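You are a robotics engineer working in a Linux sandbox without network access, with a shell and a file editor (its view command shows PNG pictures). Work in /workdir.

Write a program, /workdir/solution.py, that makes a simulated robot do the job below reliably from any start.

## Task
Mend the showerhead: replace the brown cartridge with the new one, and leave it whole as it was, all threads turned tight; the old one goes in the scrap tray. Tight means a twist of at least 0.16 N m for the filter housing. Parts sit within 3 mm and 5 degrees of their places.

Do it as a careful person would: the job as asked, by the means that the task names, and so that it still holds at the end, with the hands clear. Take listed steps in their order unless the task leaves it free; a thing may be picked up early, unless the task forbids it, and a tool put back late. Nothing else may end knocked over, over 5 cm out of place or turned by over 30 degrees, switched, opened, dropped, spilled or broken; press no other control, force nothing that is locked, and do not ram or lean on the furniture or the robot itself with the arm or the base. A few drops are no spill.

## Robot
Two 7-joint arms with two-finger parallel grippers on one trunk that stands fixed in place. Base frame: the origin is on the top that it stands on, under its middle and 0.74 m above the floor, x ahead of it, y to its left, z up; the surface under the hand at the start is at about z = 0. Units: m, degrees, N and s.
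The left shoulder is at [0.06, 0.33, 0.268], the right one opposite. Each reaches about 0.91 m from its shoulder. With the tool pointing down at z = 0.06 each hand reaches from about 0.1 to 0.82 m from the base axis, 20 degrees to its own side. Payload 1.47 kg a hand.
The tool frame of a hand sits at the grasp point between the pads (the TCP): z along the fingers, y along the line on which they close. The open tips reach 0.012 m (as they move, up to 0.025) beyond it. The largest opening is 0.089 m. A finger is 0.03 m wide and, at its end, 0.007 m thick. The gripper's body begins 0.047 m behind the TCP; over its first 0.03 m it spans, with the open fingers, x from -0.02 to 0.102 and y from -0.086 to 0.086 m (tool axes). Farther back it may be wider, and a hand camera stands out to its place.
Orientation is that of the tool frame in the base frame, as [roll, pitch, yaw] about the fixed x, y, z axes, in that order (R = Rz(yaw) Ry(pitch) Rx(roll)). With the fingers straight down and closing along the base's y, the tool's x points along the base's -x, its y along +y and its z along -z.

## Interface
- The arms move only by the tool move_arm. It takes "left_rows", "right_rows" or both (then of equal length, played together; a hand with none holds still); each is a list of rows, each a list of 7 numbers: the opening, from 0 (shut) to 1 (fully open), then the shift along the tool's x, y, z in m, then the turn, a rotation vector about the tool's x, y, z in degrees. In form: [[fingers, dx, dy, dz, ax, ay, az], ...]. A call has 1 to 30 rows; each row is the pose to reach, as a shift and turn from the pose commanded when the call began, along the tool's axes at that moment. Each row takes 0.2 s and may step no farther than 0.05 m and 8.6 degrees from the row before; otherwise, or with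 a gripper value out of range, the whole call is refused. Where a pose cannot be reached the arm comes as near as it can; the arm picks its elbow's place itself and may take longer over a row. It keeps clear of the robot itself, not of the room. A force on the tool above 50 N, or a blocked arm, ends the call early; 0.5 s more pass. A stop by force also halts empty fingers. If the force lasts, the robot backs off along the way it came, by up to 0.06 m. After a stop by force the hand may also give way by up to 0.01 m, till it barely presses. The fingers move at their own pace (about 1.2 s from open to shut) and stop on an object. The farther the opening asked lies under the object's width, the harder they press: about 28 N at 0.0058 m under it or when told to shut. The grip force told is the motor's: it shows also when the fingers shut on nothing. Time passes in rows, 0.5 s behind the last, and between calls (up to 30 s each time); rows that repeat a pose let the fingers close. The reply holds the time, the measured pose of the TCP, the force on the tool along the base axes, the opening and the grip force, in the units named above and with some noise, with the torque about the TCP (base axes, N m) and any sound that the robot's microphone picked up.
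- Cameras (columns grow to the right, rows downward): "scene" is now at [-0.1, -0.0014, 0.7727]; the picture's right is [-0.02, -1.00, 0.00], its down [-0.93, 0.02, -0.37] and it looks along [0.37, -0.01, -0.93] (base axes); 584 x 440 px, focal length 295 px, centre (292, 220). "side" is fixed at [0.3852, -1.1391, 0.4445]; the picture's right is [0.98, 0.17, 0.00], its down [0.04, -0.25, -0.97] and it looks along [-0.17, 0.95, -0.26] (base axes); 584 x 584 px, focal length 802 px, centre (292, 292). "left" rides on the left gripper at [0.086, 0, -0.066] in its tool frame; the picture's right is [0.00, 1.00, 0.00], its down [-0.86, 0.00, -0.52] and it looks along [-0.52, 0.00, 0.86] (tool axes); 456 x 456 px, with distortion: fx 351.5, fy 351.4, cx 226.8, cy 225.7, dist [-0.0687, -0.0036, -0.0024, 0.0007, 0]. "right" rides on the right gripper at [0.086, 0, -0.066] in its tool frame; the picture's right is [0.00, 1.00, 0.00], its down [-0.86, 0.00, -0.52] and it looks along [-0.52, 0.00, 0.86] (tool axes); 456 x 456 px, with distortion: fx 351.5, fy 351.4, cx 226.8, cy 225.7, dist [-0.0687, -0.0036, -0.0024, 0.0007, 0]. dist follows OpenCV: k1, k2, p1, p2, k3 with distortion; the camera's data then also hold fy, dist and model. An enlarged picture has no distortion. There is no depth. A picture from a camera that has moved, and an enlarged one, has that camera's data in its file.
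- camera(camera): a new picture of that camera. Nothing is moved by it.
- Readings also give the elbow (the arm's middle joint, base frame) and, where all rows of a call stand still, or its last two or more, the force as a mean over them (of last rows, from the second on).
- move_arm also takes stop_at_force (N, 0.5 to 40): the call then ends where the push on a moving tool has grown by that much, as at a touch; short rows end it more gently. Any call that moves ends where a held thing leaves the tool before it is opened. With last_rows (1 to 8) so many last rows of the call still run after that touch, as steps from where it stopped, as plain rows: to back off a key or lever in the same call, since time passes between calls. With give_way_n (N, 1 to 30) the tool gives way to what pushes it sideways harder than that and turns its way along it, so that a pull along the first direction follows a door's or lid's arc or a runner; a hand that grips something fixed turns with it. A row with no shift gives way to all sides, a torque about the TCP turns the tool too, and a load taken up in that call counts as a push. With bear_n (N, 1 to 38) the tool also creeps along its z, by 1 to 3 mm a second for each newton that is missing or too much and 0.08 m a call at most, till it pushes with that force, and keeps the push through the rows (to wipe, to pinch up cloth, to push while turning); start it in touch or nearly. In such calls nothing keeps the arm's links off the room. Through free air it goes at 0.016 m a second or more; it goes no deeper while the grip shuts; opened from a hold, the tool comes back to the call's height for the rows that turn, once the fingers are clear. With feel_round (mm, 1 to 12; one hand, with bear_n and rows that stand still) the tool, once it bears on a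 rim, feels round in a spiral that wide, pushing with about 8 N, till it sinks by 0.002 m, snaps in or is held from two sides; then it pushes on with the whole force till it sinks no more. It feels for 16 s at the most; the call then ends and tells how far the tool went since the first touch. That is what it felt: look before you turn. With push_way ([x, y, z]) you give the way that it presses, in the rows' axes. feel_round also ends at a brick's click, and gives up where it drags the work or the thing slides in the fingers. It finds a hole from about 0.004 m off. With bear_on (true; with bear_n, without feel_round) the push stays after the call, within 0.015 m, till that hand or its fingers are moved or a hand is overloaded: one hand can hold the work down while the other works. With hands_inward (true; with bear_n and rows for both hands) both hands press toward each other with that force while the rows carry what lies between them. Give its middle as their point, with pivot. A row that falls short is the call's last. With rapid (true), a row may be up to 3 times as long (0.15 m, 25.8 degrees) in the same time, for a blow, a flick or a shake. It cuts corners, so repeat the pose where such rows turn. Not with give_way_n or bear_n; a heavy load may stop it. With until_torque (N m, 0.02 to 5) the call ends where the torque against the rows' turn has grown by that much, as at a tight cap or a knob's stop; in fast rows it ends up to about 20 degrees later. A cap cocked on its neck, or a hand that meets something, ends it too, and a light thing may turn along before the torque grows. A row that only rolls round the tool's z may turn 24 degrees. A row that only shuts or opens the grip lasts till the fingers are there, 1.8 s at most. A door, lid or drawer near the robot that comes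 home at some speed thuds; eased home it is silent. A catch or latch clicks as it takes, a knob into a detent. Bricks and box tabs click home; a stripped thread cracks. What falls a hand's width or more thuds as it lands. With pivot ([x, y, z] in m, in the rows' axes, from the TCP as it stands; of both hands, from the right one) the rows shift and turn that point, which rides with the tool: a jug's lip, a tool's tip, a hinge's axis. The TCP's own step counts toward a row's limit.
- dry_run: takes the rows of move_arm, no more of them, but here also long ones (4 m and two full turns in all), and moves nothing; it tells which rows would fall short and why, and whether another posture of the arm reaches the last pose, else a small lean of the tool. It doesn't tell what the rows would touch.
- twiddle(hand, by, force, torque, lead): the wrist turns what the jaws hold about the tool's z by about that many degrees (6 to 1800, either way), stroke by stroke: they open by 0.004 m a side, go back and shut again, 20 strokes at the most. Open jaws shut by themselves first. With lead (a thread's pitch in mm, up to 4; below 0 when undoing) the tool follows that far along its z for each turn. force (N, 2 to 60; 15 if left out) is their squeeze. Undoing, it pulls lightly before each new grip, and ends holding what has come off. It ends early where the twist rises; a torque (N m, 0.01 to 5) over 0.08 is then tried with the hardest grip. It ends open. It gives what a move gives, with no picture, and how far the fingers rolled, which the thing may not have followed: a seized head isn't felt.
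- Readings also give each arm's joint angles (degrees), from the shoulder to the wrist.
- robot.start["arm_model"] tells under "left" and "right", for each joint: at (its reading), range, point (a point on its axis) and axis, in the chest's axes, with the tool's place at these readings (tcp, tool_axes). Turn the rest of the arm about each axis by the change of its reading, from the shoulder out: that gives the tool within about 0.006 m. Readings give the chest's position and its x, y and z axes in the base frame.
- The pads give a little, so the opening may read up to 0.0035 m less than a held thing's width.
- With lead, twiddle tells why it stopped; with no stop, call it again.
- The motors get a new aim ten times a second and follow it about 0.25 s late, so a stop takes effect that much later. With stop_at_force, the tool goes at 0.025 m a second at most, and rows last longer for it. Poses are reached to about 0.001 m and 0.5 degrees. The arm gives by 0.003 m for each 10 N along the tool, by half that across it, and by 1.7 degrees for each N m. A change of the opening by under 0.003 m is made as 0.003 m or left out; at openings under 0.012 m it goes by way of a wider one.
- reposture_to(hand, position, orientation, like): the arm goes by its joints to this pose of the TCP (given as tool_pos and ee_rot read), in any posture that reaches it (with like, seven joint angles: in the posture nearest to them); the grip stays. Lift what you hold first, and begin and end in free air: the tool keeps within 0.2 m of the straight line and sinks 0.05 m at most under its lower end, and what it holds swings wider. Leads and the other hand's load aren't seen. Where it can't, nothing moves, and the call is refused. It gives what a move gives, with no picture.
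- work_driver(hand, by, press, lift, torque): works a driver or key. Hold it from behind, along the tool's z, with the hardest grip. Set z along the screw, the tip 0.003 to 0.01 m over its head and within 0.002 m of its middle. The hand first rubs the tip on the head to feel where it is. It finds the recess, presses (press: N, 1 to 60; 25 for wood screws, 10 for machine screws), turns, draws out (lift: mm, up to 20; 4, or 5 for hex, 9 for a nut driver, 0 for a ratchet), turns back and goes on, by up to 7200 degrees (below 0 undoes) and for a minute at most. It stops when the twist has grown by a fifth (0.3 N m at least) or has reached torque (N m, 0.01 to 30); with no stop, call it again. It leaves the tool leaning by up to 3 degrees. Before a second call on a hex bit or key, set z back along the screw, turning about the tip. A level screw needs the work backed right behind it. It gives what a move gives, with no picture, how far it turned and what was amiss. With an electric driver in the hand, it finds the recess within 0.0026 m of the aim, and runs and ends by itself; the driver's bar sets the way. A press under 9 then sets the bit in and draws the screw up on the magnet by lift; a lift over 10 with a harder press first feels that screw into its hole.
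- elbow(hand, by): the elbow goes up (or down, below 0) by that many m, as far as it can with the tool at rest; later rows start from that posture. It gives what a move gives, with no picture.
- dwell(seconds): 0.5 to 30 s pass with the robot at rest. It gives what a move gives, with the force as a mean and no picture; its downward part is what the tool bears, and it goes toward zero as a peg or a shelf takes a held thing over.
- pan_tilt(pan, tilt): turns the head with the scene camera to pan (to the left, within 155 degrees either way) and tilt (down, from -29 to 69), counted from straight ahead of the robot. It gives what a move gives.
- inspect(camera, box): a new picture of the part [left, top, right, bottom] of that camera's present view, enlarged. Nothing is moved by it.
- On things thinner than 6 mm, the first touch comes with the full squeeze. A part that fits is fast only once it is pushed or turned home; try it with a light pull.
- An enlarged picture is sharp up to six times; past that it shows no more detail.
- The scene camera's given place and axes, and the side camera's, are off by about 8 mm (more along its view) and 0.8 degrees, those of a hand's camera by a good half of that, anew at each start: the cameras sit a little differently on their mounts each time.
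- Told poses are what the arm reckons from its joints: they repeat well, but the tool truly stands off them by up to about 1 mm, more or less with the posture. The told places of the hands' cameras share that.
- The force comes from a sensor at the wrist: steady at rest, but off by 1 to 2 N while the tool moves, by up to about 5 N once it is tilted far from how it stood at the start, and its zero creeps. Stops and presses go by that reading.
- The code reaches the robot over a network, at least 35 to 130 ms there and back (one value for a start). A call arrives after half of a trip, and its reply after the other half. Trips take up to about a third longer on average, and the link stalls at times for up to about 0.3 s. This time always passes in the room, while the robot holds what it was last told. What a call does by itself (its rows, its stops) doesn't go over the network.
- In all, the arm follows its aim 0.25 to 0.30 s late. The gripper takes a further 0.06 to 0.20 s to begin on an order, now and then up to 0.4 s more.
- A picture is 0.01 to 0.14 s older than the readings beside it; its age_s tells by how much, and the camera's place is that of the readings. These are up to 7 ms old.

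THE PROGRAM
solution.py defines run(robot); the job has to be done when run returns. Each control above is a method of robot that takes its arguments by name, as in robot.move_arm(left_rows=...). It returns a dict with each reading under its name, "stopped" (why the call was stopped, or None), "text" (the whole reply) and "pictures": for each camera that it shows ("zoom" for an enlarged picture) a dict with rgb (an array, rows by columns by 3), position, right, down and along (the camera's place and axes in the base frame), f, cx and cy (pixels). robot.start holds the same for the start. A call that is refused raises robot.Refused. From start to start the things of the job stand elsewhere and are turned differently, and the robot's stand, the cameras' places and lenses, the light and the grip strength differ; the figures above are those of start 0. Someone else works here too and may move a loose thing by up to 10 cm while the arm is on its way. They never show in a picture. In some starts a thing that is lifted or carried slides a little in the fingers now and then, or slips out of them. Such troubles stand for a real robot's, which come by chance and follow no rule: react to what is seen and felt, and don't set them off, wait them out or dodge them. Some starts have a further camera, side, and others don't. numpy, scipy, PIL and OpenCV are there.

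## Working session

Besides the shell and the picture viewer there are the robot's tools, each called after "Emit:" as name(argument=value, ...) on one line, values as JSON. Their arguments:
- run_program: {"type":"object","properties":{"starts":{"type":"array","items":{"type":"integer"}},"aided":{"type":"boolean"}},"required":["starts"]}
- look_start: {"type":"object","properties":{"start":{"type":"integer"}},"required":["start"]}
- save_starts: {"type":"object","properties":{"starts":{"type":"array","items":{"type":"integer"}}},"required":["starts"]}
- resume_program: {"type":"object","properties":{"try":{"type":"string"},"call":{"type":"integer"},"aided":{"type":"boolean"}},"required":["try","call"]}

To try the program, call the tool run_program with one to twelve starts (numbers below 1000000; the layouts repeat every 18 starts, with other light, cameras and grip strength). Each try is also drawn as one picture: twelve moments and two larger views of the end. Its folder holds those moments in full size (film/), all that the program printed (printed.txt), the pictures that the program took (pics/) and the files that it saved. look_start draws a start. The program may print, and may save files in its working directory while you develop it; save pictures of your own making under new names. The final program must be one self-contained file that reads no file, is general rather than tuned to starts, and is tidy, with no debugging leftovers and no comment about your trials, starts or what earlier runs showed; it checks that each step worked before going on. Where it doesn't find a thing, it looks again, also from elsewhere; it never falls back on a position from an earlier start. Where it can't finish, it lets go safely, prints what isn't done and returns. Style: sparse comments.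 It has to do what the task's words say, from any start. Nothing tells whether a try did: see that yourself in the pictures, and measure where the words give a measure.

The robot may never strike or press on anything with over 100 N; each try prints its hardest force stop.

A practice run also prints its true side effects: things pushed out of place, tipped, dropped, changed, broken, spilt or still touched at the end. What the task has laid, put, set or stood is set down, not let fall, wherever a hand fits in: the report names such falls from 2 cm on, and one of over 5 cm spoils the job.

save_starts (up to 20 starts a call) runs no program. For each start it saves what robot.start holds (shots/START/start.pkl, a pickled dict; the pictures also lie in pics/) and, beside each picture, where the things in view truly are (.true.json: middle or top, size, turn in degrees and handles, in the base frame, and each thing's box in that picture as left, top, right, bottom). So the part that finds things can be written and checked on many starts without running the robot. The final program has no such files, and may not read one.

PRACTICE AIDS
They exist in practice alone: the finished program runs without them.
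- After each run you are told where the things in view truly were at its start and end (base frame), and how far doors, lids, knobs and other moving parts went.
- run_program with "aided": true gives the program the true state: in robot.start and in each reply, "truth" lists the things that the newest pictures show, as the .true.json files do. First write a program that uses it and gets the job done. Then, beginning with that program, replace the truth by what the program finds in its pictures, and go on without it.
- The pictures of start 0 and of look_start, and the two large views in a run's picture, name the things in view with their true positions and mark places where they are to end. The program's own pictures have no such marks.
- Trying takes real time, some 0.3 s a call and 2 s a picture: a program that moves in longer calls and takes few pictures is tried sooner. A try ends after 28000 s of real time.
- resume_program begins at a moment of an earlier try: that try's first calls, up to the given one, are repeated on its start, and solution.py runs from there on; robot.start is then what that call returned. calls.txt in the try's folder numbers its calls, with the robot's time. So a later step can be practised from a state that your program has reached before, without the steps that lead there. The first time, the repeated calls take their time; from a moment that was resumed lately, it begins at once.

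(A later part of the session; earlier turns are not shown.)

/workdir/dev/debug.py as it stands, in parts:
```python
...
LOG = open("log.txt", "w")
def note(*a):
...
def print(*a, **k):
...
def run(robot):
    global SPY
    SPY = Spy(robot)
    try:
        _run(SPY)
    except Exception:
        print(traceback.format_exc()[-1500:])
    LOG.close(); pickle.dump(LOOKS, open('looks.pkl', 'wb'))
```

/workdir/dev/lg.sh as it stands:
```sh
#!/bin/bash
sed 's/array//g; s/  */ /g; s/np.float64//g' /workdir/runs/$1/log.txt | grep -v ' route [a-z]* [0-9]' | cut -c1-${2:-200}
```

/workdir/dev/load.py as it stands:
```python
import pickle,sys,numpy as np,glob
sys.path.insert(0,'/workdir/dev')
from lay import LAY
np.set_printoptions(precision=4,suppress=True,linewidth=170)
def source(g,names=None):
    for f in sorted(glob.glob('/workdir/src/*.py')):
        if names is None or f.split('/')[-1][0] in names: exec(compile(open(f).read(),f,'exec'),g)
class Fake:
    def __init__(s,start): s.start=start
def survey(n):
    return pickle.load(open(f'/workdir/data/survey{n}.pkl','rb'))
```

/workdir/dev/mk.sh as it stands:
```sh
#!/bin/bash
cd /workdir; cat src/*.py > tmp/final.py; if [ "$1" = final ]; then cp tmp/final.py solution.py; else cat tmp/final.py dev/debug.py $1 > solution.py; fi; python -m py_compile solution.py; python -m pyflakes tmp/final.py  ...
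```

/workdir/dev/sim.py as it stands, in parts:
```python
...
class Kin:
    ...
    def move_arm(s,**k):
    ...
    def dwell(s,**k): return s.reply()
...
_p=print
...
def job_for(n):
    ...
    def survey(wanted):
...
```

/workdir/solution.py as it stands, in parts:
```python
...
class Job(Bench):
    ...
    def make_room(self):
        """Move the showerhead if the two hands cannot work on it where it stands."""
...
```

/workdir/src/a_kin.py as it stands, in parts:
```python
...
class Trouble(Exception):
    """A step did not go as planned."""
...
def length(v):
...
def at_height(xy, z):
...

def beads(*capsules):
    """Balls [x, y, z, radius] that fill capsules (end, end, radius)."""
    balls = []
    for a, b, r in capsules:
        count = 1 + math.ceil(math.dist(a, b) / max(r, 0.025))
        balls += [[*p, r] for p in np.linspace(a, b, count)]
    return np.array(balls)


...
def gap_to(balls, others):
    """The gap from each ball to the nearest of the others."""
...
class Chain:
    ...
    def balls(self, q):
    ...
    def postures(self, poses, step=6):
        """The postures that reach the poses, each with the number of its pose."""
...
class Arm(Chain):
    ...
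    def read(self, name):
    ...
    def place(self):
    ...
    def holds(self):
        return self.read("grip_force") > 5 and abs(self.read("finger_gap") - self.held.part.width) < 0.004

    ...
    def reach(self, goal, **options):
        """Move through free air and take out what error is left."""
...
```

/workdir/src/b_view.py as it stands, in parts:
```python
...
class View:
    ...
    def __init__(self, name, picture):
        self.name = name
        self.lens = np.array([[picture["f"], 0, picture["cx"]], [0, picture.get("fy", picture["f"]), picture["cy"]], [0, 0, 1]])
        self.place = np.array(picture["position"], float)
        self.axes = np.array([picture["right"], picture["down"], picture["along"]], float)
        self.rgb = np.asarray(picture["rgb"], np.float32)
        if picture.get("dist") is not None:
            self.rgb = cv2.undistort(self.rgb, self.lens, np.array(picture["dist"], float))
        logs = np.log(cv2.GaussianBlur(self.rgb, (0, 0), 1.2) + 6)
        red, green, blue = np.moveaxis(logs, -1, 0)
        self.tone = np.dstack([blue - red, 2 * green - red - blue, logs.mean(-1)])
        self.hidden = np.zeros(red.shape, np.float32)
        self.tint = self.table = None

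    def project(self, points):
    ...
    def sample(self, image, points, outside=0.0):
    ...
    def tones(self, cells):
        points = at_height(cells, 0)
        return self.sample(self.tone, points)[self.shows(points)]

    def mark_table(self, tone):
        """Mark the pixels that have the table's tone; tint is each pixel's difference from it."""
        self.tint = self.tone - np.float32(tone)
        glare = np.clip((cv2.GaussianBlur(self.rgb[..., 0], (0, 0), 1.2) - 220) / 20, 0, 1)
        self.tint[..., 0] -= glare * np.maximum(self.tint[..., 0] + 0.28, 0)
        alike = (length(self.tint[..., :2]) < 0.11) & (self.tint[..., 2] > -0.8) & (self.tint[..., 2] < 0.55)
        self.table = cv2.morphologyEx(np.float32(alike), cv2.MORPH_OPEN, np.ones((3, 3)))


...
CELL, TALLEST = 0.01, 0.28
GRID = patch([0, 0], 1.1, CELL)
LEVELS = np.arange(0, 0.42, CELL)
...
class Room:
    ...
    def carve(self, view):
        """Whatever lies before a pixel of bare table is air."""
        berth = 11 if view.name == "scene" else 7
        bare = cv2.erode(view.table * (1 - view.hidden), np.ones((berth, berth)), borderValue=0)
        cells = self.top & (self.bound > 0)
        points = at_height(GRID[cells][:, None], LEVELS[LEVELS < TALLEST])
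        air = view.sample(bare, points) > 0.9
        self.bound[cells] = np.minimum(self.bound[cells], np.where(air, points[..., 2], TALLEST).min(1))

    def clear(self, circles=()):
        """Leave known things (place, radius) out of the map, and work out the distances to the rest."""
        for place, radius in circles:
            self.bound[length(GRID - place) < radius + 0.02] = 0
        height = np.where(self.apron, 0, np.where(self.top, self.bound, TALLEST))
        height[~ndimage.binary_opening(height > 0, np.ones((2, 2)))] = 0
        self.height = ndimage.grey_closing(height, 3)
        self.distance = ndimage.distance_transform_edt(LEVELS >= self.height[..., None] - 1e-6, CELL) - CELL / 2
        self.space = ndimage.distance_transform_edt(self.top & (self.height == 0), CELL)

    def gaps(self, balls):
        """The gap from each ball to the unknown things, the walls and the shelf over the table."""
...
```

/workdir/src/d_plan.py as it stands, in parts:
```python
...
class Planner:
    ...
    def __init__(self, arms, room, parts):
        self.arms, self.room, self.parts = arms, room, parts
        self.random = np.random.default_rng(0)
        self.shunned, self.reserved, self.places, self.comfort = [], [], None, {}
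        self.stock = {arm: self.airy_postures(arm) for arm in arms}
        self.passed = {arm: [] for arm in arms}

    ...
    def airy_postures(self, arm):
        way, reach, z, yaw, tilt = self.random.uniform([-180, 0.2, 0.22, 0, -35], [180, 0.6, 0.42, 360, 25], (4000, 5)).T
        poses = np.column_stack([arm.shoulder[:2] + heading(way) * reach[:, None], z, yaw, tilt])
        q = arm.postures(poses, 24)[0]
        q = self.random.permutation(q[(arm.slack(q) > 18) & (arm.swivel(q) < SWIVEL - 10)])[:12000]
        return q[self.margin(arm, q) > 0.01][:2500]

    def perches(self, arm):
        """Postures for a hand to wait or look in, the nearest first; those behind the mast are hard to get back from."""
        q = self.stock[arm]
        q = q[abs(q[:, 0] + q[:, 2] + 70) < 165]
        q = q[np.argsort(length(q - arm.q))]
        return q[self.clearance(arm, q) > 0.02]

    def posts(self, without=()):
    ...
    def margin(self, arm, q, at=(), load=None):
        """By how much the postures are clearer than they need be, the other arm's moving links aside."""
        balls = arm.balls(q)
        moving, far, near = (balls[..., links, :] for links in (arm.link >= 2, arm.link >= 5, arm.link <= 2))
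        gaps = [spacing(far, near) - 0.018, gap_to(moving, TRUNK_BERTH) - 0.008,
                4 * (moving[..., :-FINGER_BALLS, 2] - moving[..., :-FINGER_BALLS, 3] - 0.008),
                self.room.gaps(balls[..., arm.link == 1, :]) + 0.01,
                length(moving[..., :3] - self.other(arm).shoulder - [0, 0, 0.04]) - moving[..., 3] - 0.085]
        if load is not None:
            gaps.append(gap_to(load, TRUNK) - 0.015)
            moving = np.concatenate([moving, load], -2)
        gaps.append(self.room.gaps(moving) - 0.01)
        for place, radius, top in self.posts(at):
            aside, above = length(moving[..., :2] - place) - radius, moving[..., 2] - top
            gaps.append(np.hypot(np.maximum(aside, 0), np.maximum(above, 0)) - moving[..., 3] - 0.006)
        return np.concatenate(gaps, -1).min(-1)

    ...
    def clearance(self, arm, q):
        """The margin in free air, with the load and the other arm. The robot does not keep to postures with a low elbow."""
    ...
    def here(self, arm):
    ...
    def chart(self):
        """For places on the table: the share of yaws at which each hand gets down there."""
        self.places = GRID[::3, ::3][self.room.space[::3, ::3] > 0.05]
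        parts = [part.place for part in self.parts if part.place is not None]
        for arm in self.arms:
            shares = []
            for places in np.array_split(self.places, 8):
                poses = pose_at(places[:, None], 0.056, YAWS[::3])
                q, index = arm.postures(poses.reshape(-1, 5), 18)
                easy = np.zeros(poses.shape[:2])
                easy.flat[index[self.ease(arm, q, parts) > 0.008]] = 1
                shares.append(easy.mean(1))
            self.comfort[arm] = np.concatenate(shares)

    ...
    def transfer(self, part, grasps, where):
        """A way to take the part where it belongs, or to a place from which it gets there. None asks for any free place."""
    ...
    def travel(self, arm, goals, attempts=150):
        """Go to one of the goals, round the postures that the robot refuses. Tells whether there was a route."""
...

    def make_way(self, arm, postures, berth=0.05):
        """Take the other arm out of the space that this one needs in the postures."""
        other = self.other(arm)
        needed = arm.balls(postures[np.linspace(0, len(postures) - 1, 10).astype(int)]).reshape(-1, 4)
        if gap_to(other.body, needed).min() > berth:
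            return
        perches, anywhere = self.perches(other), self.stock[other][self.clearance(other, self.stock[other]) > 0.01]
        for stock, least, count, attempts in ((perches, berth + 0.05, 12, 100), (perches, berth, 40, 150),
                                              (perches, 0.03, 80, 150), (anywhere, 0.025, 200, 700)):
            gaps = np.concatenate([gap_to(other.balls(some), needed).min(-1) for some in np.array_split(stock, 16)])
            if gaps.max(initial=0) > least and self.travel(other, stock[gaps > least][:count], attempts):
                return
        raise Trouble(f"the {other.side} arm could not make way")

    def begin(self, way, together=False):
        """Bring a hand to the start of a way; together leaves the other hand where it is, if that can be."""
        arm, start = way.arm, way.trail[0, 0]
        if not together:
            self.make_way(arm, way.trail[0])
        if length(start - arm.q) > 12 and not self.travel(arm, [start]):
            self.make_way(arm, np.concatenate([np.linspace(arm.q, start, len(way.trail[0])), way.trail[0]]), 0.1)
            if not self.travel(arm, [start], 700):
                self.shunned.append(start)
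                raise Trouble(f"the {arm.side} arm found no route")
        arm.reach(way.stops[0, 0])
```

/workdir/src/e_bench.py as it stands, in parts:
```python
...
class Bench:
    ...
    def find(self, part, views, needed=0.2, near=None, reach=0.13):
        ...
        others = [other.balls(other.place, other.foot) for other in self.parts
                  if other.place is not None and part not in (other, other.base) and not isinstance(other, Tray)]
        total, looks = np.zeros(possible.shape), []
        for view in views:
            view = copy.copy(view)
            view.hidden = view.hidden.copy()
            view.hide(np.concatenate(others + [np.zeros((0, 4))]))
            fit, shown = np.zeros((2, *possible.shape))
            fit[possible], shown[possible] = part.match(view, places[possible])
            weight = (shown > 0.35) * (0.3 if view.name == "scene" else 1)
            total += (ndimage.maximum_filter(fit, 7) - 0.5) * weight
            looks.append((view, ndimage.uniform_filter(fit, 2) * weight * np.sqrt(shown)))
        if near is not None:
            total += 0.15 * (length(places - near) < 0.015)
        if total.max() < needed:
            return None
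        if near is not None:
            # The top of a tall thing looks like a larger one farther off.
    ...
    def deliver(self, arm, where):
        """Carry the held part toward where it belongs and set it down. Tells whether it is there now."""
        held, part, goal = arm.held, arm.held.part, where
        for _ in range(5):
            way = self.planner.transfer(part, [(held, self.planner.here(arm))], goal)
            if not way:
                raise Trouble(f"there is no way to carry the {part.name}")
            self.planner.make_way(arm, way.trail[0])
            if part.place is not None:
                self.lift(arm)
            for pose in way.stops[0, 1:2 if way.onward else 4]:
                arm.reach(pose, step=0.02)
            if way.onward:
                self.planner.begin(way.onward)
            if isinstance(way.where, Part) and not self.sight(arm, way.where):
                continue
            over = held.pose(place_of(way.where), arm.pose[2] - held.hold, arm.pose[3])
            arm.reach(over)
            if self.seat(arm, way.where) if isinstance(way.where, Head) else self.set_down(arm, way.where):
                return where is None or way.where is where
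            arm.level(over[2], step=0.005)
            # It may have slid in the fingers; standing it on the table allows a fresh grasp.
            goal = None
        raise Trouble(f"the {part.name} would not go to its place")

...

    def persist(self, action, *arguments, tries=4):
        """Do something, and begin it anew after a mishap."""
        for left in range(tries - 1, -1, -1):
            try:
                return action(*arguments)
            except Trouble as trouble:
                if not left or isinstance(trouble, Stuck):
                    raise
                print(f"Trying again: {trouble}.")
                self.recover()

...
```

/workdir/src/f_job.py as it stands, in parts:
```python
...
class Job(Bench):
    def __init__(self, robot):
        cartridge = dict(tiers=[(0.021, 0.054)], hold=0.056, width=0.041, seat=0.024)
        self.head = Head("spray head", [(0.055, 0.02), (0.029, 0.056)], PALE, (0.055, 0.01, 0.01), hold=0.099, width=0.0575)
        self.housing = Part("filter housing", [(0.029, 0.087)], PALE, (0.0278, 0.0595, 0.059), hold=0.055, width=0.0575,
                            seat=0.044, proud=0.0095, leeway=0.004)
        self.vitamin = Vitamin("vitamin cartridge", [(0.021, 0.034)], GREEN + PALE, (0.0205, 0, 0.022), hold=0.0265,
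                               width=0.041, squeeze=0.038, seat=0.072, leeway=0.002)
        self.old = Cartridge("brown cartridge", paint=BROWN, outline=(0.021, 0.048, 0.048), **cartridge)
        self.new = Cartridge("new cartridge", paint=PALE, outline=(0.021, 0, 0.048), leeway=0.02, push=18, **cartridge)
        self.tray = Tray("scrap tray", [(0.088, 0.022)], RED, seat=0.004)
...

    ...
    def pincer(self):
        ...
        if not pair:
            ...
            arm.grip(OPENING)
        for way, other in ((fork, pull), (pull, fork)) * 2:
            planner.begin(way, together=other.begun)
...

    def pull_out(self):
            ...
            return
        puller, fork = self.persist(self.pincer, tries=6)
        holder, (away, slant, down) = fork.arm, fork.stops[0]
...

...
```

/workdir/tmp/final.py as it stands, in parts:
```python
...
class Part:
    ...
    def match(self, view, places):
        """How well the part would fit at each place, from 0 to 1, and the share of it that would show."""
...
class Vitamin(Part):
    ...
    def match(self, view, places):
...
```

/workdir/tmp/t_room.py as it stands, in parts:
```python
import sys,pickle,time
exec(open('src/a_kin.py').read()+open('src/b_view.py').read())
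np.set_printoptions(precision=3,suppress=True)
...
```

```bash
cd /workdir; dev/lg.sh 035_start34 200 | awk '/^#1[7-9][0-9] /{p=1} p'; echo; dev/lg.sh 035_start44 200 | awk '/^#(2[6-9]|3[0-9])[0-9] /{p=1} p' | head -50
```

```text
#171 locate filter housing right [0.0401 0.1589] err [ 0.1 -0.1] z 0.246 0
#171 transfer vitamin cartridge ('right', ([0.25, 0.34]), 'tilt', 0, '', 'ease 0.030', ([ 72., 72., 72., 96., 120., 120., 120.]), ([0.19 , 0.0985, 0.1195, 0.1195, 0.1195, 0.0265, 0.19 ])) 0.4s
#178 begin right [ 0.2136 0.2134 0.1898 72. -0. ] dq 0.0 ease 0.030 None
#179 locate spray head right [0.2144 0.2128] err [ 0.4 -0.2] z 0.245 0
#183 locate spray head right [0.2142 0.2128] err [ 0.2 -0.2] z 0.193 0
#187 transfer vitamin cartridge ('right', ([0.25, 0.34]), 'tilt', 0, '', 'ease 0.030', ([ 72., 72., 96., 120., 120., 120.]), ([0.0985, 0.1195, 0.1195, 0.1195, 0.0265, 0.19 ])) 0.1s
#188 SLIP right vitamin cartridge hand [ 0.2142 0.2128 0.1065 72.0002 0. ] gap 0.0413 t 287.4
 right [('vitamin cartridge', [0.215, 0.214, 0.092], 0, None), ('strainer', [0.215, 0.214, 0.106], 0, None)]
 scene [('vitamin cartridge', [0.215, 0.213, 0.092], 0, None), ('strainer', [0.215, 0.214, 0.106], 0, None)]
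#190 Trying again: the vitamin cartridge slipped out of the fingers.
#194 transfer vitamin cartridge ('right', ([0.25, 0.34]), 'tilt', 0, '', 'ease 0.030', ([ 72., 72., 72., 96., 120., 120., 120.]), ([0.19 , 0.0985, 0.1195, 0.1195, 0.1195, 0.0265, 0.19 ])) 2.6s
#198 begin right [ 0.2137 0.2128 0.1895 72. -0. ] dq 1.0 ease 0.030 None
#199 locate spray head right [0.2146 0.213 ] err [ 0.6 -0. ] z 0.245 0
#201 locate spray head right [0.2142 0.2124] err [ 0.2 -0.6] z 0.194 0
#206 transfer vitamin cartridge ('right', ([0.25, 0.34]), 'tilt', 0, '', 'ease 0.030', ([ 72., 72., 96., 120., 120., 120.]), ([0.0985, 0.1195, 0.1195, 0.1195, 0.0265, 0.19 ])) 0.1s
#209 SLIP right vitamin cartridge hand [ 0.2142 0.2124 0.1195 72. 0. ] gap 0.0408 t 314.6
 right [('vitamin cartridge', [0.215, 0.213, 0.106], 0, None), ('strainer', [0.215, 0.213, 0.12], 0, None)]
 scene [('vitamin cartridge', [0.214, 0.213, 0.106], 0, None), ('strainer', [0.215, 0.213, 0.12], 0, None)]
#211 Trying again: the vitamin cartridge slipped out of the fingers.
#215 transfer vitamin cartridge ('right', ([0.25, 0.31]), 'tilt', 0, '', 'ease 0.014', ([180., 180., 180., 198., 216., 216., 216.]), ([0.19 , 0.0265, 0.1195, 0.1195, 0.1195, 0.0265, 0.19 ])) 0.6s
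#229 begin right [ 0.214 0.213 0.1898 180.001 -0.2 ] dq 2.0 ease 0.014 None
#230 locate vitamin cartridge right [0.2617 0.2155] err [47.7 1.5] z 0.245 0
#230 transfer vitamin cartridge None 0.0s
#230 Trying again: no hand can get at the vitamin cartridge.
#234 transfer vitamin cartridge None 0.0s
#234 Stopped: no hand can get at the vitamin cartridge. Not done: take off the strainer and the vitamin cartridge; pull out the brown cartridge; put the brown cartridge in the scrap tray; put in the n

#269 land right vitamin cartridge z 0.0265 d -0.2 [-0.2 -0.8 3.3]
#273 locate vitamin cartridge right [0.3101 0.2483] err [ 0.1 -1.7] z 0.259 0
#281 begin right [ 0.1949 0.2118 0.1593 -335.9 45.3 ] dq 1.0 ease 0.010 None
#294 begin left [ 0.1077 0.1718 0.1901 -143.9743 14.9 ] dq 7.0 ease 0.010 None
#295 locate spray head left [0.1132 0.176 ] err [0.2 0. ] z 0.220 0
#304 land right None z 0.0425 d -0.3 [-0.7 -0.8 6. ]
#313 transfer brown cartridge ('left', 'scrap tray', 'tilt', 15.0, '', 'ease 0.009', ([-144., -144., -108., -72., -72., -72.]), ([0.1646, 0.1315, 0.1315, 0.1315, 0.0645, 0.19 ])) 0.1s
#313 route right None [([129., -20., -28., 151., 158., -61., 152.]), ([ 52., 56., 25., 53., 12., 106., 48.])] [ -5. -40. 43. 123. 14. 117. 156.] 1 4.1s
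#313 route right None [([129., -20., -28., 151., 158., -61., 152.]), ([ 52., 56., 25., 53., 12., 106., 48.])] [-30. -37. 61. 109. 19. 72. 36.] 2 6.6s
#313 route right None [([129., -20., -28., 151., 158., -61., 152.]), ([ 52., 56., 25., 53., 12., 106., 48.])] [-30. -37. 61. 109. 19. 72. 36.] 2 5.7s
#313 route right None [([129., -20., -28., 151., 158., -61., 152.]), ([ 52., 56., 25., 53., 12., 106., 48.])] [ 18. 37. 136. 126. -6. 94. 60.] 193 34.2s
#313 Trying again: the right arm could not make way.
#315 transfer brown cartridge ('left', 'scrap tray', 'tilt', 15.0, '', 'ease 0.009', ([-144., -144., -108., -72., -72., -72.]), ([0.1646, 0.1315, 0.1315, 0.1315, 0.0645, 0.19 ])) 0.1s
#315 route right None [([129., -20., -28., 151., 158., -61., 152.]), ([ 52., 56., 25., 49., 12., 110., 50.])] [ -5. -40. 43. 123. 14. 117. 156.] 1 4.0s
#315 route right None [([129., -20., -28., 151., 158., -61., 152.]), ([ 52., 56., 25., 49., 12., 110., 50.])] [-30. -37. 61. 109. 19. 72. 36.] 2 6.4s
#315 route right None [([129., -20., -28., 151., 158., -61., 152.]), ([ 52., 56., 25., 49., 12., 110., 50.])] [-30. -37. 61. 109. 19. 72. 36.] 2 6.0s
#315 route right None [([129., -20., -28., 151., 158., -61., 152.]), ([ 52., 56., 25., 49., 12., 110., 50.])] [ 18. 37. 136. 126. -6. 94. 60.] 193 31.0s
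#315 Trying again: the right arm could not make way.
#317 transfer brown cartridge ('left', 'scrap tray', 'tilt', 15.0, '', 'ease 0.009', ([-144., -144., -108., -72., -72., -72.]), ([0.1646, 0.1315, 0.1315, 0.1315, 0.0645, 0.19 ])) 0.2s
#317 route right None [([129., -20., -28., 151., 158., -61., 152.]), ([ 52., 56., 25., 49., 12., 110., 50.])] [ -5. -40. 43. 123. 14. 117. 156.] 1 3.8s
#317 route right None [([129., -20., -28., 151., 158., -61., 152.]), ([ 52., 56., 25., 49., 12., 110., 50.])] [-30. -37. 61. 109. 19. 72. 36.] 2 5.6s
#317 route right None [([129., -20., -28., 151., 158., -61., 152.]), ([ 52., 56., 25., 49., 12., 110., 50.])] [-30. -37. 61. 109. 19. 72. 36.] 2 5.0s
#317 route right None [([129., -20., -28., 151., 158., -61., 152.]), ([ 52., 56., 25., 49., 12., 110., 50.])] [ 18. 37. 136. 126. -6. 94. 60.] 193 25.2s
#317 Trying again: the right arm could not make way.
#319 transfer brown cartridge ('left', 'scrap tray', 'tilt', 15.0, '', 'ease 0.009', ([-144., -144., -108., -72., -72., -72.]), ([0.1646, 0.1315, 0.1315, 0.1315, 0.0645, 0.19 ])) 0.1s
#319 route right None [([129., -20., -28., 151., 158., -61., 152.]), ([ 52., 55., 25., 50., 12., 109., 49.])] [ -5. -40. 43. 123. 14. 117. 156.] 1 3.1s
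#319 route right None [([129., -20., -28., 151., 158., -61., 152.]), ([ 52., 55., 25., 50., 12., 109., 49.])] [-30. -37. 61. 109. 19. 72. 36.] 2 4.7s
#319 route right None [([129., -20., -28., 151., 158., -61., 152.]), ([ 52., 55., 25., 50., 12., 109., 49.])] [-30. -37. 61. 109. 19. 72. 36.] 2 4.5s
#319 route right None [([129., -20., -28., 151., 158., -61., 152.]), ([ 52., 55., 25., 50., 12., 109., 49.])] [ 18. 37. 136. 126. -6. 94. 60.] 193 21.9s
#319 Stopped: the right arm could not make way. Not done: put the brown cartridge in the scrap tray; put in the new cartridge; press the new cartridge home; put back the vitamin cartridge and the stra
#321 transfer brown cartridge ('left', ([0.16, 0.07]), 'tilt', 15.0, '', 'ease 0.010', ([-144., -144., -204., -264., -264., -264.]), ([0.1646, 0.1315, 0.1315, 0.1315, 0.0605, 0.19 ])) 1.3s
#321 route right None [([129., -20., -28., 151., 158., -61., 152.]), ([ 52., 55., 25., 50., 12., 109., 49.])] [-30. -37. 61. 109. 19. 72. 36.] 2 3.9s
#321 route right None [([129., -20., -28., 151., 158., -61., 152.]), ([ 52., 55., 25., 50., 12., 109., 49.])] [-30. -37. 61. 109. 19. 72. 36.] 3 3.9s
#340 land left brown cartridge z 0.0605 d 0.4 [0. 0.7 4. ]
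#344 locate brown cartridge left [0.1604 0.0715] err [0.4 0.5] z 0.220 0
```

```bash
cd /workdir; dmesg 2>/dev/null | tail -5; cat /sys/fs/cgroup/memory.events 2>/dev/null; cat /sys/fs/cgroup/memory.peak 2>/dev/null; for r in runs/035_*; do echo $r $(stat -c '%y' $r/solution.py $r/log.txt | cut -c12-19); done; cat > tmp/mem.py <<'E'
import sys; sys.path.insert(0,'/workdir/dev')
import sim; from sim import *
import resource, tracemalloc
rss=lambda: resource.getrusage(resource.RUSAGE_SELF).ru_maxrss//1024
n=int(sys.argv[1]); sim._p('import',rss())
tracemalloc.start()
def wr(cls,name):
    f=getattr(cls,name)
    def h(self,*a,**k):
        tracemalloc.reset_peak(); c0=tracemalloc.get_traced_memory()[0]; r=f(self,*a,**k); c,p=tracemalloc.get_traced_memory()
        if p-c0>60e6: sim._p(name,'base %d peak +%d'%(c0/1e6,(p-c0)/1e6),'rss',rss())
        return r
    setattr(cls,name,h)
for c,m in((Room,'carve'),(Room,'clear'),(Planner,'airy_postures'),(Planner,'chart'),(Planner,'grasps'),(Planner,'pincer'),(Planner,'turning'),(Planner,'direct'),(Planner,'perches'),(Planner,'route')): wr(c,m)
job=job_for(n); job.survey([job.head,job.tray,job.new]); sim._p('survey',rss()); job.make_room(); sim._p('room',rss())
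E
timeout 500 python tmp/mem.py 0 | uniq | head -30; dev/lg.sh 035_start28 160 | grep -B8 -A6 'Trying'
```

```text
runs/035_start27 23:18:44 23:34:53
runs/035_start28 23:18:43 23:41:30
runs/035_start29 23:18:31 23:42:33
runs/035_start30 23:18:44 23:38:33
runs/035_start31 23:18:18 23:21:55
runs/035_start32 23:18:44 23:36:37
runs/035_start33 23:18:18 23:38:39
runs/035_start34 23:18:30 23:28:09
runs/035_start35 23:18:19 23:33:45
runs/035_start36 23:18:18 23:19:36
runs/035_start40 23:18:30 23:35:48
runs/035_start44 23:18:32 23:36:30
import 93
carve base 111 peak +87 rss 302
carve base 111 peak +82 rss 302
carve base 111 peak +81 rss 302
carve base 111 peak +80 rss 302
carve base 111 peak +77 rss 302
clear base 113 peak +101 rss 352
clear base 152 peak +100 rss 391
clear base 21 peak +100 rss 391
airy_postures base 21 peak +290 rss 456
airy_postures base 21 peak +290 rss 467
chart base 21 peak +269 rss 467
survey 467
  transfer new cartridge ('left', array([ 0.22, -0.2 ]), 'tilt', 30, '', 'ease 0.015') 17.7s
room 467
#276 transfer brown cartridge ('right', ([0.25, 0.22]), 'tilt', 15.0, '', 'ease 0.015', ([-120., -120., -132., -144., -144., -144.]), ([0.1648, 0.1315, 0.1315, 
#297 land right brown cartridge z 0.0605 d 0.8 [-0.1 0.3 3.7]
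#304 locate brown cartridge right [0.2502 0.2187] err [ 0.2 -1.3] z 0.236 0
#304 transfer brown cartridge ('left', 'scrap tray', 'tilt', 0, '', 'ease 0.017', ([ 60., 60., 60., 126., 192., 192., 192.]), ([0.19 , 0.056, 0.093, 0.093, 0.09
#317 REFUSED reposture_to it found no way there; nothing moved left L [89.6, -31.8, -25.1, 136.4, 143.2, -42.5, -12.5] R [77.0, -14.8, 13.0, 112.2, -9.0, 83.6, 
#320 begin left [ 0.2505 0.219 0.1899 -300.001 0.3 ] dq 1.0 ease 0.017 None
#321 locate brown cartridge left [0.2498 0.2203] err [-0.2 0.3] z 0.248 0
#323 locate brown cartridge left [0.2558 0.1747] err [-2.2 10.7] z 0.155 0
#323 Trying again: the brown cartridge has moved.
#327 transfer brown cartridge ('left', 'scrap tray', 'tilt', 0, '', 'ease 0.016', ([ 48., 48., 48., 120., 192., 192., 192.]), ([0.19 , 0.056, 0.093, 0.093, 0.09
#332 begin left [ 0.2564 0.1748 0.1893 -312. 0. ] dq 1.0 ease 0.016 None
#333 locate brown cartridge left [0.2632 0.1259] err [-0.8 0.9] z 0.248 0
#333 transfer brown cartridge ('left', 'scrap tray', 'tilt', 0, 'swing', 'ease 0.026', ([168., 168., 168.]), ([0.19 , 0.056, 0.19 ])) 4.4s
#336 REFUSED reposture_to it found no way there; nothing moved left L [109.0, -30.6, -45.0, 137.1, 144.1, -66.6, -33.7] R [77.0, -14.8, 13.0, 112.1, -9.0, 83.6,
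#345 begin left [ 0.2632 0.1256 0.1898 -192. -0. ] dq 0.0 ease 0.026 None
```

```bash
cd /workdir; cp solution.py tmp/keep.py; cat > solution.py <<'E'
def run(robot):
    def show(tag, r): print(tag, r["time_s"], r["right_finger_gap"], r["right_grip_force"], r["right_tool_pos"], r["stopped"])
    show("start", robot.start)
    o = 0.038 / 0.089
    for i in range(8):
        show("up", robot.move_arm(right_rows=[[o, 0, 0, -0.002 * (k + 1), 0, 0, 0] for k in range(4)]))
        show("  dwell", robot.dwell(seconds=0.5))
    show("shut", robot.move_arm(right_rows=[[0, 0, 0, 0, 0, 0, 0]] * 2))
    for i in range(3): show("  dwell", robot.dwell(seconds=1))
E
sed -n 183,190p runs/035_start34/calls.txt
```

```text
183 280.2 s camera
184 281.1 s move_arm
185 281.9 s move_arm
186 284.3 s move_arm
187 285.9 s move_arm
188 287.4 s move_arm
189 287.5 s camera
190 287.6 s camera
```

Emit:
resume_program(try="035_start34", call=187, aided=true)

```text
start 34: the program ran to its end; ended at 312 s after 20 calls; force stops 0; side effects: sf vitamin is still touched; sf strainer is still touched; picture: runs/036_start34/film.png
truly, at the start (base frame, m): spray head middle [0.214, 0.213, 0.028], turned -123.0 degrees; new cartridge middle [0.158, -0.033, 0.027], turned -68.0 degrees; filter housing middle [0.214, 0.213, 0.088], turned -123.0 degrees; scrap tray top [0.181, 0.484, 0.004], turned -65.0 degrees; pen pot middle [0.365, 0.53, 0.05], turned -97.0 degrees; leaflet middle [0.461, 0.244, 0.133], turned -91.0 degrees; scrap tray middle [0.181, 0.484, 0.011], turned -65.0 degrees
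truly, at the end (base frame, m): spray head middle [0.214, 0.213, 0.028], turned -92.0 degrees; new cartridge middle [0.158, -0.033, 0.027], turned -68.0 degrees; vitamin cartridge middle [0.215, 0.213, 0.148], turned -92.0 degrees; strainer middle [0.215, 0.213, 0.162], turned -92.0 degrees; filter housing middle [0.04, 0.159, 0.044], turned -37.0 degrees; brown cartridge middle [0.214, 0.213, 0.051], turned -92.0 degrees; scrap tray top [0.181, 0.484, 0.004], turned -65.0 degrees; leaflet middle [0.461, 0.244, 0.133], turned -91.0 degrees; scrap tray middle [0.181, 0.484, 0.011], turned -65.0 degrees; pen pot middle [0.365, 0.53, 0.05], turned -97.0 degrees
start 285.9 0.0413 5.1 [0.2144, 0.2127, 0.098] None
up 287.3 0.0413 5.3 [0.2147, 0.213, 0.1059] None
  dwell 288.4 0.0413 5.4 [0.2146, 0.2132, 0.106] None
up 289.9 0.0413 5.1 [0.2148, 0.2129, 0.114] None
  dwell 291.0 0.0413 5.4 [0.215, 0.2127, 0.1139] None
up 292.4 0.0413 5.5 [0.2144, 0.213, 0.1219] None
  dwell 293.5 0.0413 5.6 [0.2144, 0.2129, 0.1217] None
up 294.9 0.0413 5.5 [0.2148, 0.2126, 0.1306] None
  dwell 296.0 0.0413 5.6 [0.2147, 0.2126, 0.1301] None
up 297.4 0.0413 5.6 [0.2144, 0.2127, 0.1382] None
  dwell 298.5 0.0413 5.6 [0.2146, 0.2126, 0.138] None
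up 299.9 0.0413 4.9 [0.2145, 0.2124, 0.1463] None
  dwell 301.1 0.0413 5.6 [0.2144, 0.2124, 0.146] None
up 302.5 0.0413 5.1 [0.2146, 0.2129, 0.1538] None
  dwell 303.6 0.0413 5.6 [0.2146, 0.2129, 0.1537] None
up 305.0 0.0413 5.8 [0.2149, 0.2127, 0.1628] None
  dwell 306.1 0.0413 5.9 [0.2148, 0.2127, 0.1626] None
shut 307.4 0.0413 19.0 [0.2148, 0.2126, 0.1624] None
  dwell 309.0 0.0413 18.7 [0.2148, 0.2127, 0.1624] None
  dwell 310.6 0.0413 18.8 [0.2148, 0.2127, 0.1624] None
  dwell 312.2 0.0413 18.8 [0.2148, 0.2126, 0.1624] None
```

```bash
cd /workdir; python - <<'E'
def edit(p,*pairs):
    p='/workdir/'+p; s=open(p).read()
    for a,b in pairs:
        assert s.count(a)==1,(p,a,s.count(a)); s=s.replace(a,b)
    open(p,'w').write(s)
edit('src/a_kin.py',
('''def beads(''','''def piecewise(function, items, size=400):
    return np.concatenate([function(some) for some in np.array_split(items, len(items) // size + 1)], -1)


def beads('''),
('''self.read("grip_force") > 5 and abs(self.read("finger_gap") - self.held.part.width) < 0.004''','''self.read("grip_force") > 2 and abs(self.read("finger_gap") - self.held.part.width) < 0.0035'''))
edit('src/b_view.py',
('''        self.rgb = np.asarray(picture["rgb"], np.float32)
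''','''        self.rgb = np.ascontiguousarray(picture["rgb"], np.uint8)
'''),
('''        logs = np.log(cv2.GaussianBlur(self.rgb, (0, 0), 1.2) + 6)
''','''        logs = np.log(cv2.GaussianBlur(np.float32(self.rgb), (0, 0), 1.2) + 6)
'''),
('''        self.tone = np.dstack([blue - red, 2 * green - red - blue, logs.mean(-1)])
''','''        self.tint = np.dstack([blue - red, 2 * green - red - blue, logs.mean(-1)])
'''),
('''        self.tint = self.table = None
''','''        self.table = None
'''),
('''self.sample(self.tone, points)''','''self.sample(self.tint, points)'''),
('''        """Mark the pixels that have the table's tone; tint is each pixel's difference from it."""
        self.tint = self.tone - np.float32(tone)
        glare = np.clip((cv2.GaussianBlur(self.rgb[..., 0], (0, 0), 1.2) - 220) / 20, 0, 1)
''','''        """Count each pixel's tint from the table's tone, and mark the pixels that are like it."""
        self.tint -= np.float32(tone)
        glare = np.clip((cv2.GaussianBlur(np.float32(self.rgb[..., 0]), (0, 0), 1.2) - 220) / 20, 0, 1)
'''),
('''        cells = self.top & (self.bound > 0)
        points = at_height(GRID[cells][:, None], LEVELS[LEVELS < TALLEST])
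        air = view.sample(bare, points) > 0.9
        self.bound[cells] = np.minimum(self.bound[cells], np.where(air, points[..., 2], TALLEST).min(1))
''','''        for z in LEVELS:
            cells = self.top & (self.bound > z)
            self.bound[cells] = np.where(view.sample(bare, at_height(GRID[cells], z)) > 0.9, z, self.bound[cells])
'''),
('''        self.distance = ndimage.distance_transform_edt(LEVELS >= self.height[..., None] - 1e-6, CELL) - CELL / 2
''','''        self.distance = np.full(GRID.shape[:2] + LEVELS.shape, 9, np.float32)
        for z in np.unique(self.height[self.height > 0]):
            aside = ndimage.distance_transform_edt(self.height < z, CELL)
            away = np.hypot(np.float32(aside[..., None]), np.float32(np.maximum(LEVELS + CELL - z, 0)))
            self.distance = np.minimum(self.distance, away - CELL / 2)
'''))
edit('src/d_plan.py',
('''        return q[self.margin(arm, q) > 0.01][:2500]''','''        return q[piecewise(lambda some: self.margin(arm, some), q) > 0.01][:2500]'''),
('''        q = self.stock[arm]
        q = q[abs(q[:, 0] + q[:, 2] + 70) < 165]
        q = q[np.argsort(length(q - arm.q))]
        return q[self.clearance(arm, q) > 0.02]
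''','''        q = self.stock[arm]
        q = q[(abs(q[:, 0] + q[:, 2] + 70) < 165) | anywhere]
        q = q[np.argsort(length(q - arm.q))]
        return q[piecewise(lambda some: self.clearance(arm, some), q) > (0.01 if anywhere else 0.02)]
'''),
('''    def perches(self, arm):''','''    def perches(self, arm, anywhere=False):'''),
('''np.array_split(self.places, 8):''','''np.array_split(self.places, 60):'''),
('''        gaps.append(self.room.gaps(moving) - 0.01)
''','''        gaps += [self.room.gaps(moving) - 0.01] + [gap_to(moving, body) - 0.018 for body in self.pinned]
'''),
('''        self.shunned, self.reserved, self.places, self.comfort = [], [], None, {}''','''        self.shunned, self.reserved, self.pinned, self.places, self.comfort = [], [], [], None, {}'''))
p='/workdir/src/d_plan.py'; s=open(p).read()
a=s.index("    def make_way(")
s=s[:a]+'''    def make_way(self, arm, postures, berth=0.05):
        """Take the other arm out of the space that this one needs in the postures. Tells whether it is out."""
        other = self.other(arm)
        needed = arm.balls(postures[np.linspace(0, len(postures) - 1, 10).astype(int)]).reshape(-1, 4)
        if gap_to(other.body, needed).min() > berth:
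            return True
        for anywhere, least, count, attempts in ((False, berth + 0.05, 12, 100), (False, berth, 40, 150), (True, 0.025, 200, 400)):
            if gap_to(other.body, needed).min() > least:
                return True
            goals = self.perches(other, anywhere)
            goals = goals[piecewise(lambda some: gap_to(other.balls(some), needed).min(-1), goals, 60) > least]
            if len(goals) and self.travel(other, goals[:count], attempts):
                return True
        return False

    def carriage(self, arm, where):
        """A clear way for the held part: toward where it belongs, or else past the other arm to a free place."""
        part, grasps = arm.held.part, [(arm.held, self.here(arm))]
        way = self.transfer(part, grasps, where)
        if not (way and self.make_way(arm, way.trail[0])):
            self.pinned = [self.other(arm).body]
            way = self.transfer(part, grasps, None)
            self.pinned = []
        return way

    def begin(self, way, together=False):
        """Bring a hand to the start of a way; together leaves the other hand where it is, if that can be."""
        arm, other, start = way.arm, self.other(way.arm), way.trail[0, 0]
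        clear = together or self.make_way(arm, way.trail[0])
        if not clear:
            clear = self.make_way(other, other.q[None], 0.15) and self.make_way(arm, way.trail[0])
        if clear and length(start - arm.q) > 12 and not self.travel(arm, [start]):
            self.make_way(arm, np.concatenate([np.linspace(arm.q, start, len(way.trail[0])), way.trail[0]]), 0.1)
            clear = self.travel(arm, [start], 700)
        if not clear:
            self.shunned.append(start)
            raise Trouble(f"the {arm.side} arm found no route")
        arm.reach(way.stops[0, 0])
'''
open(p,'w').write(s)
edit('src/e_bench.py',
('''            way = self.planner.transfer(part, [(held, self.planner.here(arm))], goal)
''','''            way = self.planner.carriage(arm, goal)
'''),
('''            self.planner.make_way(arm, way.trail[0])
''',''),
('''            fit[possible], shown[possible] = part.match(view, places[possible])
''','''            fit[possible], shown[possible] = piecewise(lambda some: part.match(view, some), places[possible], 4000)
'''),
('''    def persist(self, action, *arguments, tries=4):''','''    def persist(self, action, *arguments, tries=6):'''))
edit('src/f_job.py',
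('''((fork, pull), (pull, fork)) * 2''','''((pull, fork), (fork, pull)) * 2'''),
('''squeeze=0.038''','''squeeze=0.037'''),
('''self.persist(self.pincer, tries=6)''','''self.persist(self.pincer)'''))
edit('dev/debug.py',
('''    LOG.close();''','''    import resource
    note("peak MB", resource.getrusage(resource.RUSAGE_SELF).ru_maxrss // 1024, "cpu %.0f" % time.process_time())
    LOG.close();'''))
E
cat > tmp/edit.py <<'E'
def edit(p,*pairs):
    p='/workdir/'+p; s=open(p).read()
    for a,b in pairs:
        assert s.count(a)==1,(p,a,s.count(a)); s=s.replace(a,b)
    open(p,'w').write(s)
def cut(p,a,b,new):
    p='/workdir/'+p; s=open(p).read(); i=s.index(a); j=s.index(b,i) if b else len(s)
    open(p,'w').write(s[:i]+new+s[j:])
E
dev/mk.sh; timeout 500 python tmp/mem.py 0 | uniq | head -30; python tmp/l2.py | grep toward
```

```text
1669 tmp/final.py
import 93
airy_postures base 13 peak +88 rss 206
airy_postures base 13 peak +88 rss 207
survey 207
  transfer new cartridge ('left', array([ 0.22, -0.2 ]), 'tilt', 30, '', 'ease 0.015') 16.7s
room 220
 filter housing 0 6 toward cam -0.2+-0.5 side -0.4+-1.2 miss 0
 filter housing 0.2 10 toward cam 0.4+-0.8 side 0.0+-1.2 miss 0
 vitamin cartridge 0 6 toward cam -0.2+-0.9 side -0.1+-1.3 miss 0
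 vitamin cartridge 0.2 10 toward cam -0.4+-0.8 side 0.3+-1.2 miss 0
 new cartridge 0 8 toward cam -0.6+-1.2 side 0.3+-0.2 miss 0
 new cartridge 0.2 9 toward cam 0.1+-1.0 side 0.4+-0.3 miss 0
 spray head 0 12 toward cam -0.2+-0.7 side 0.2+-0.9 miss 0
 spray head 0.2 119 toward cam 0.2+-1.0 side 0.3+-0.6 miss 0
```

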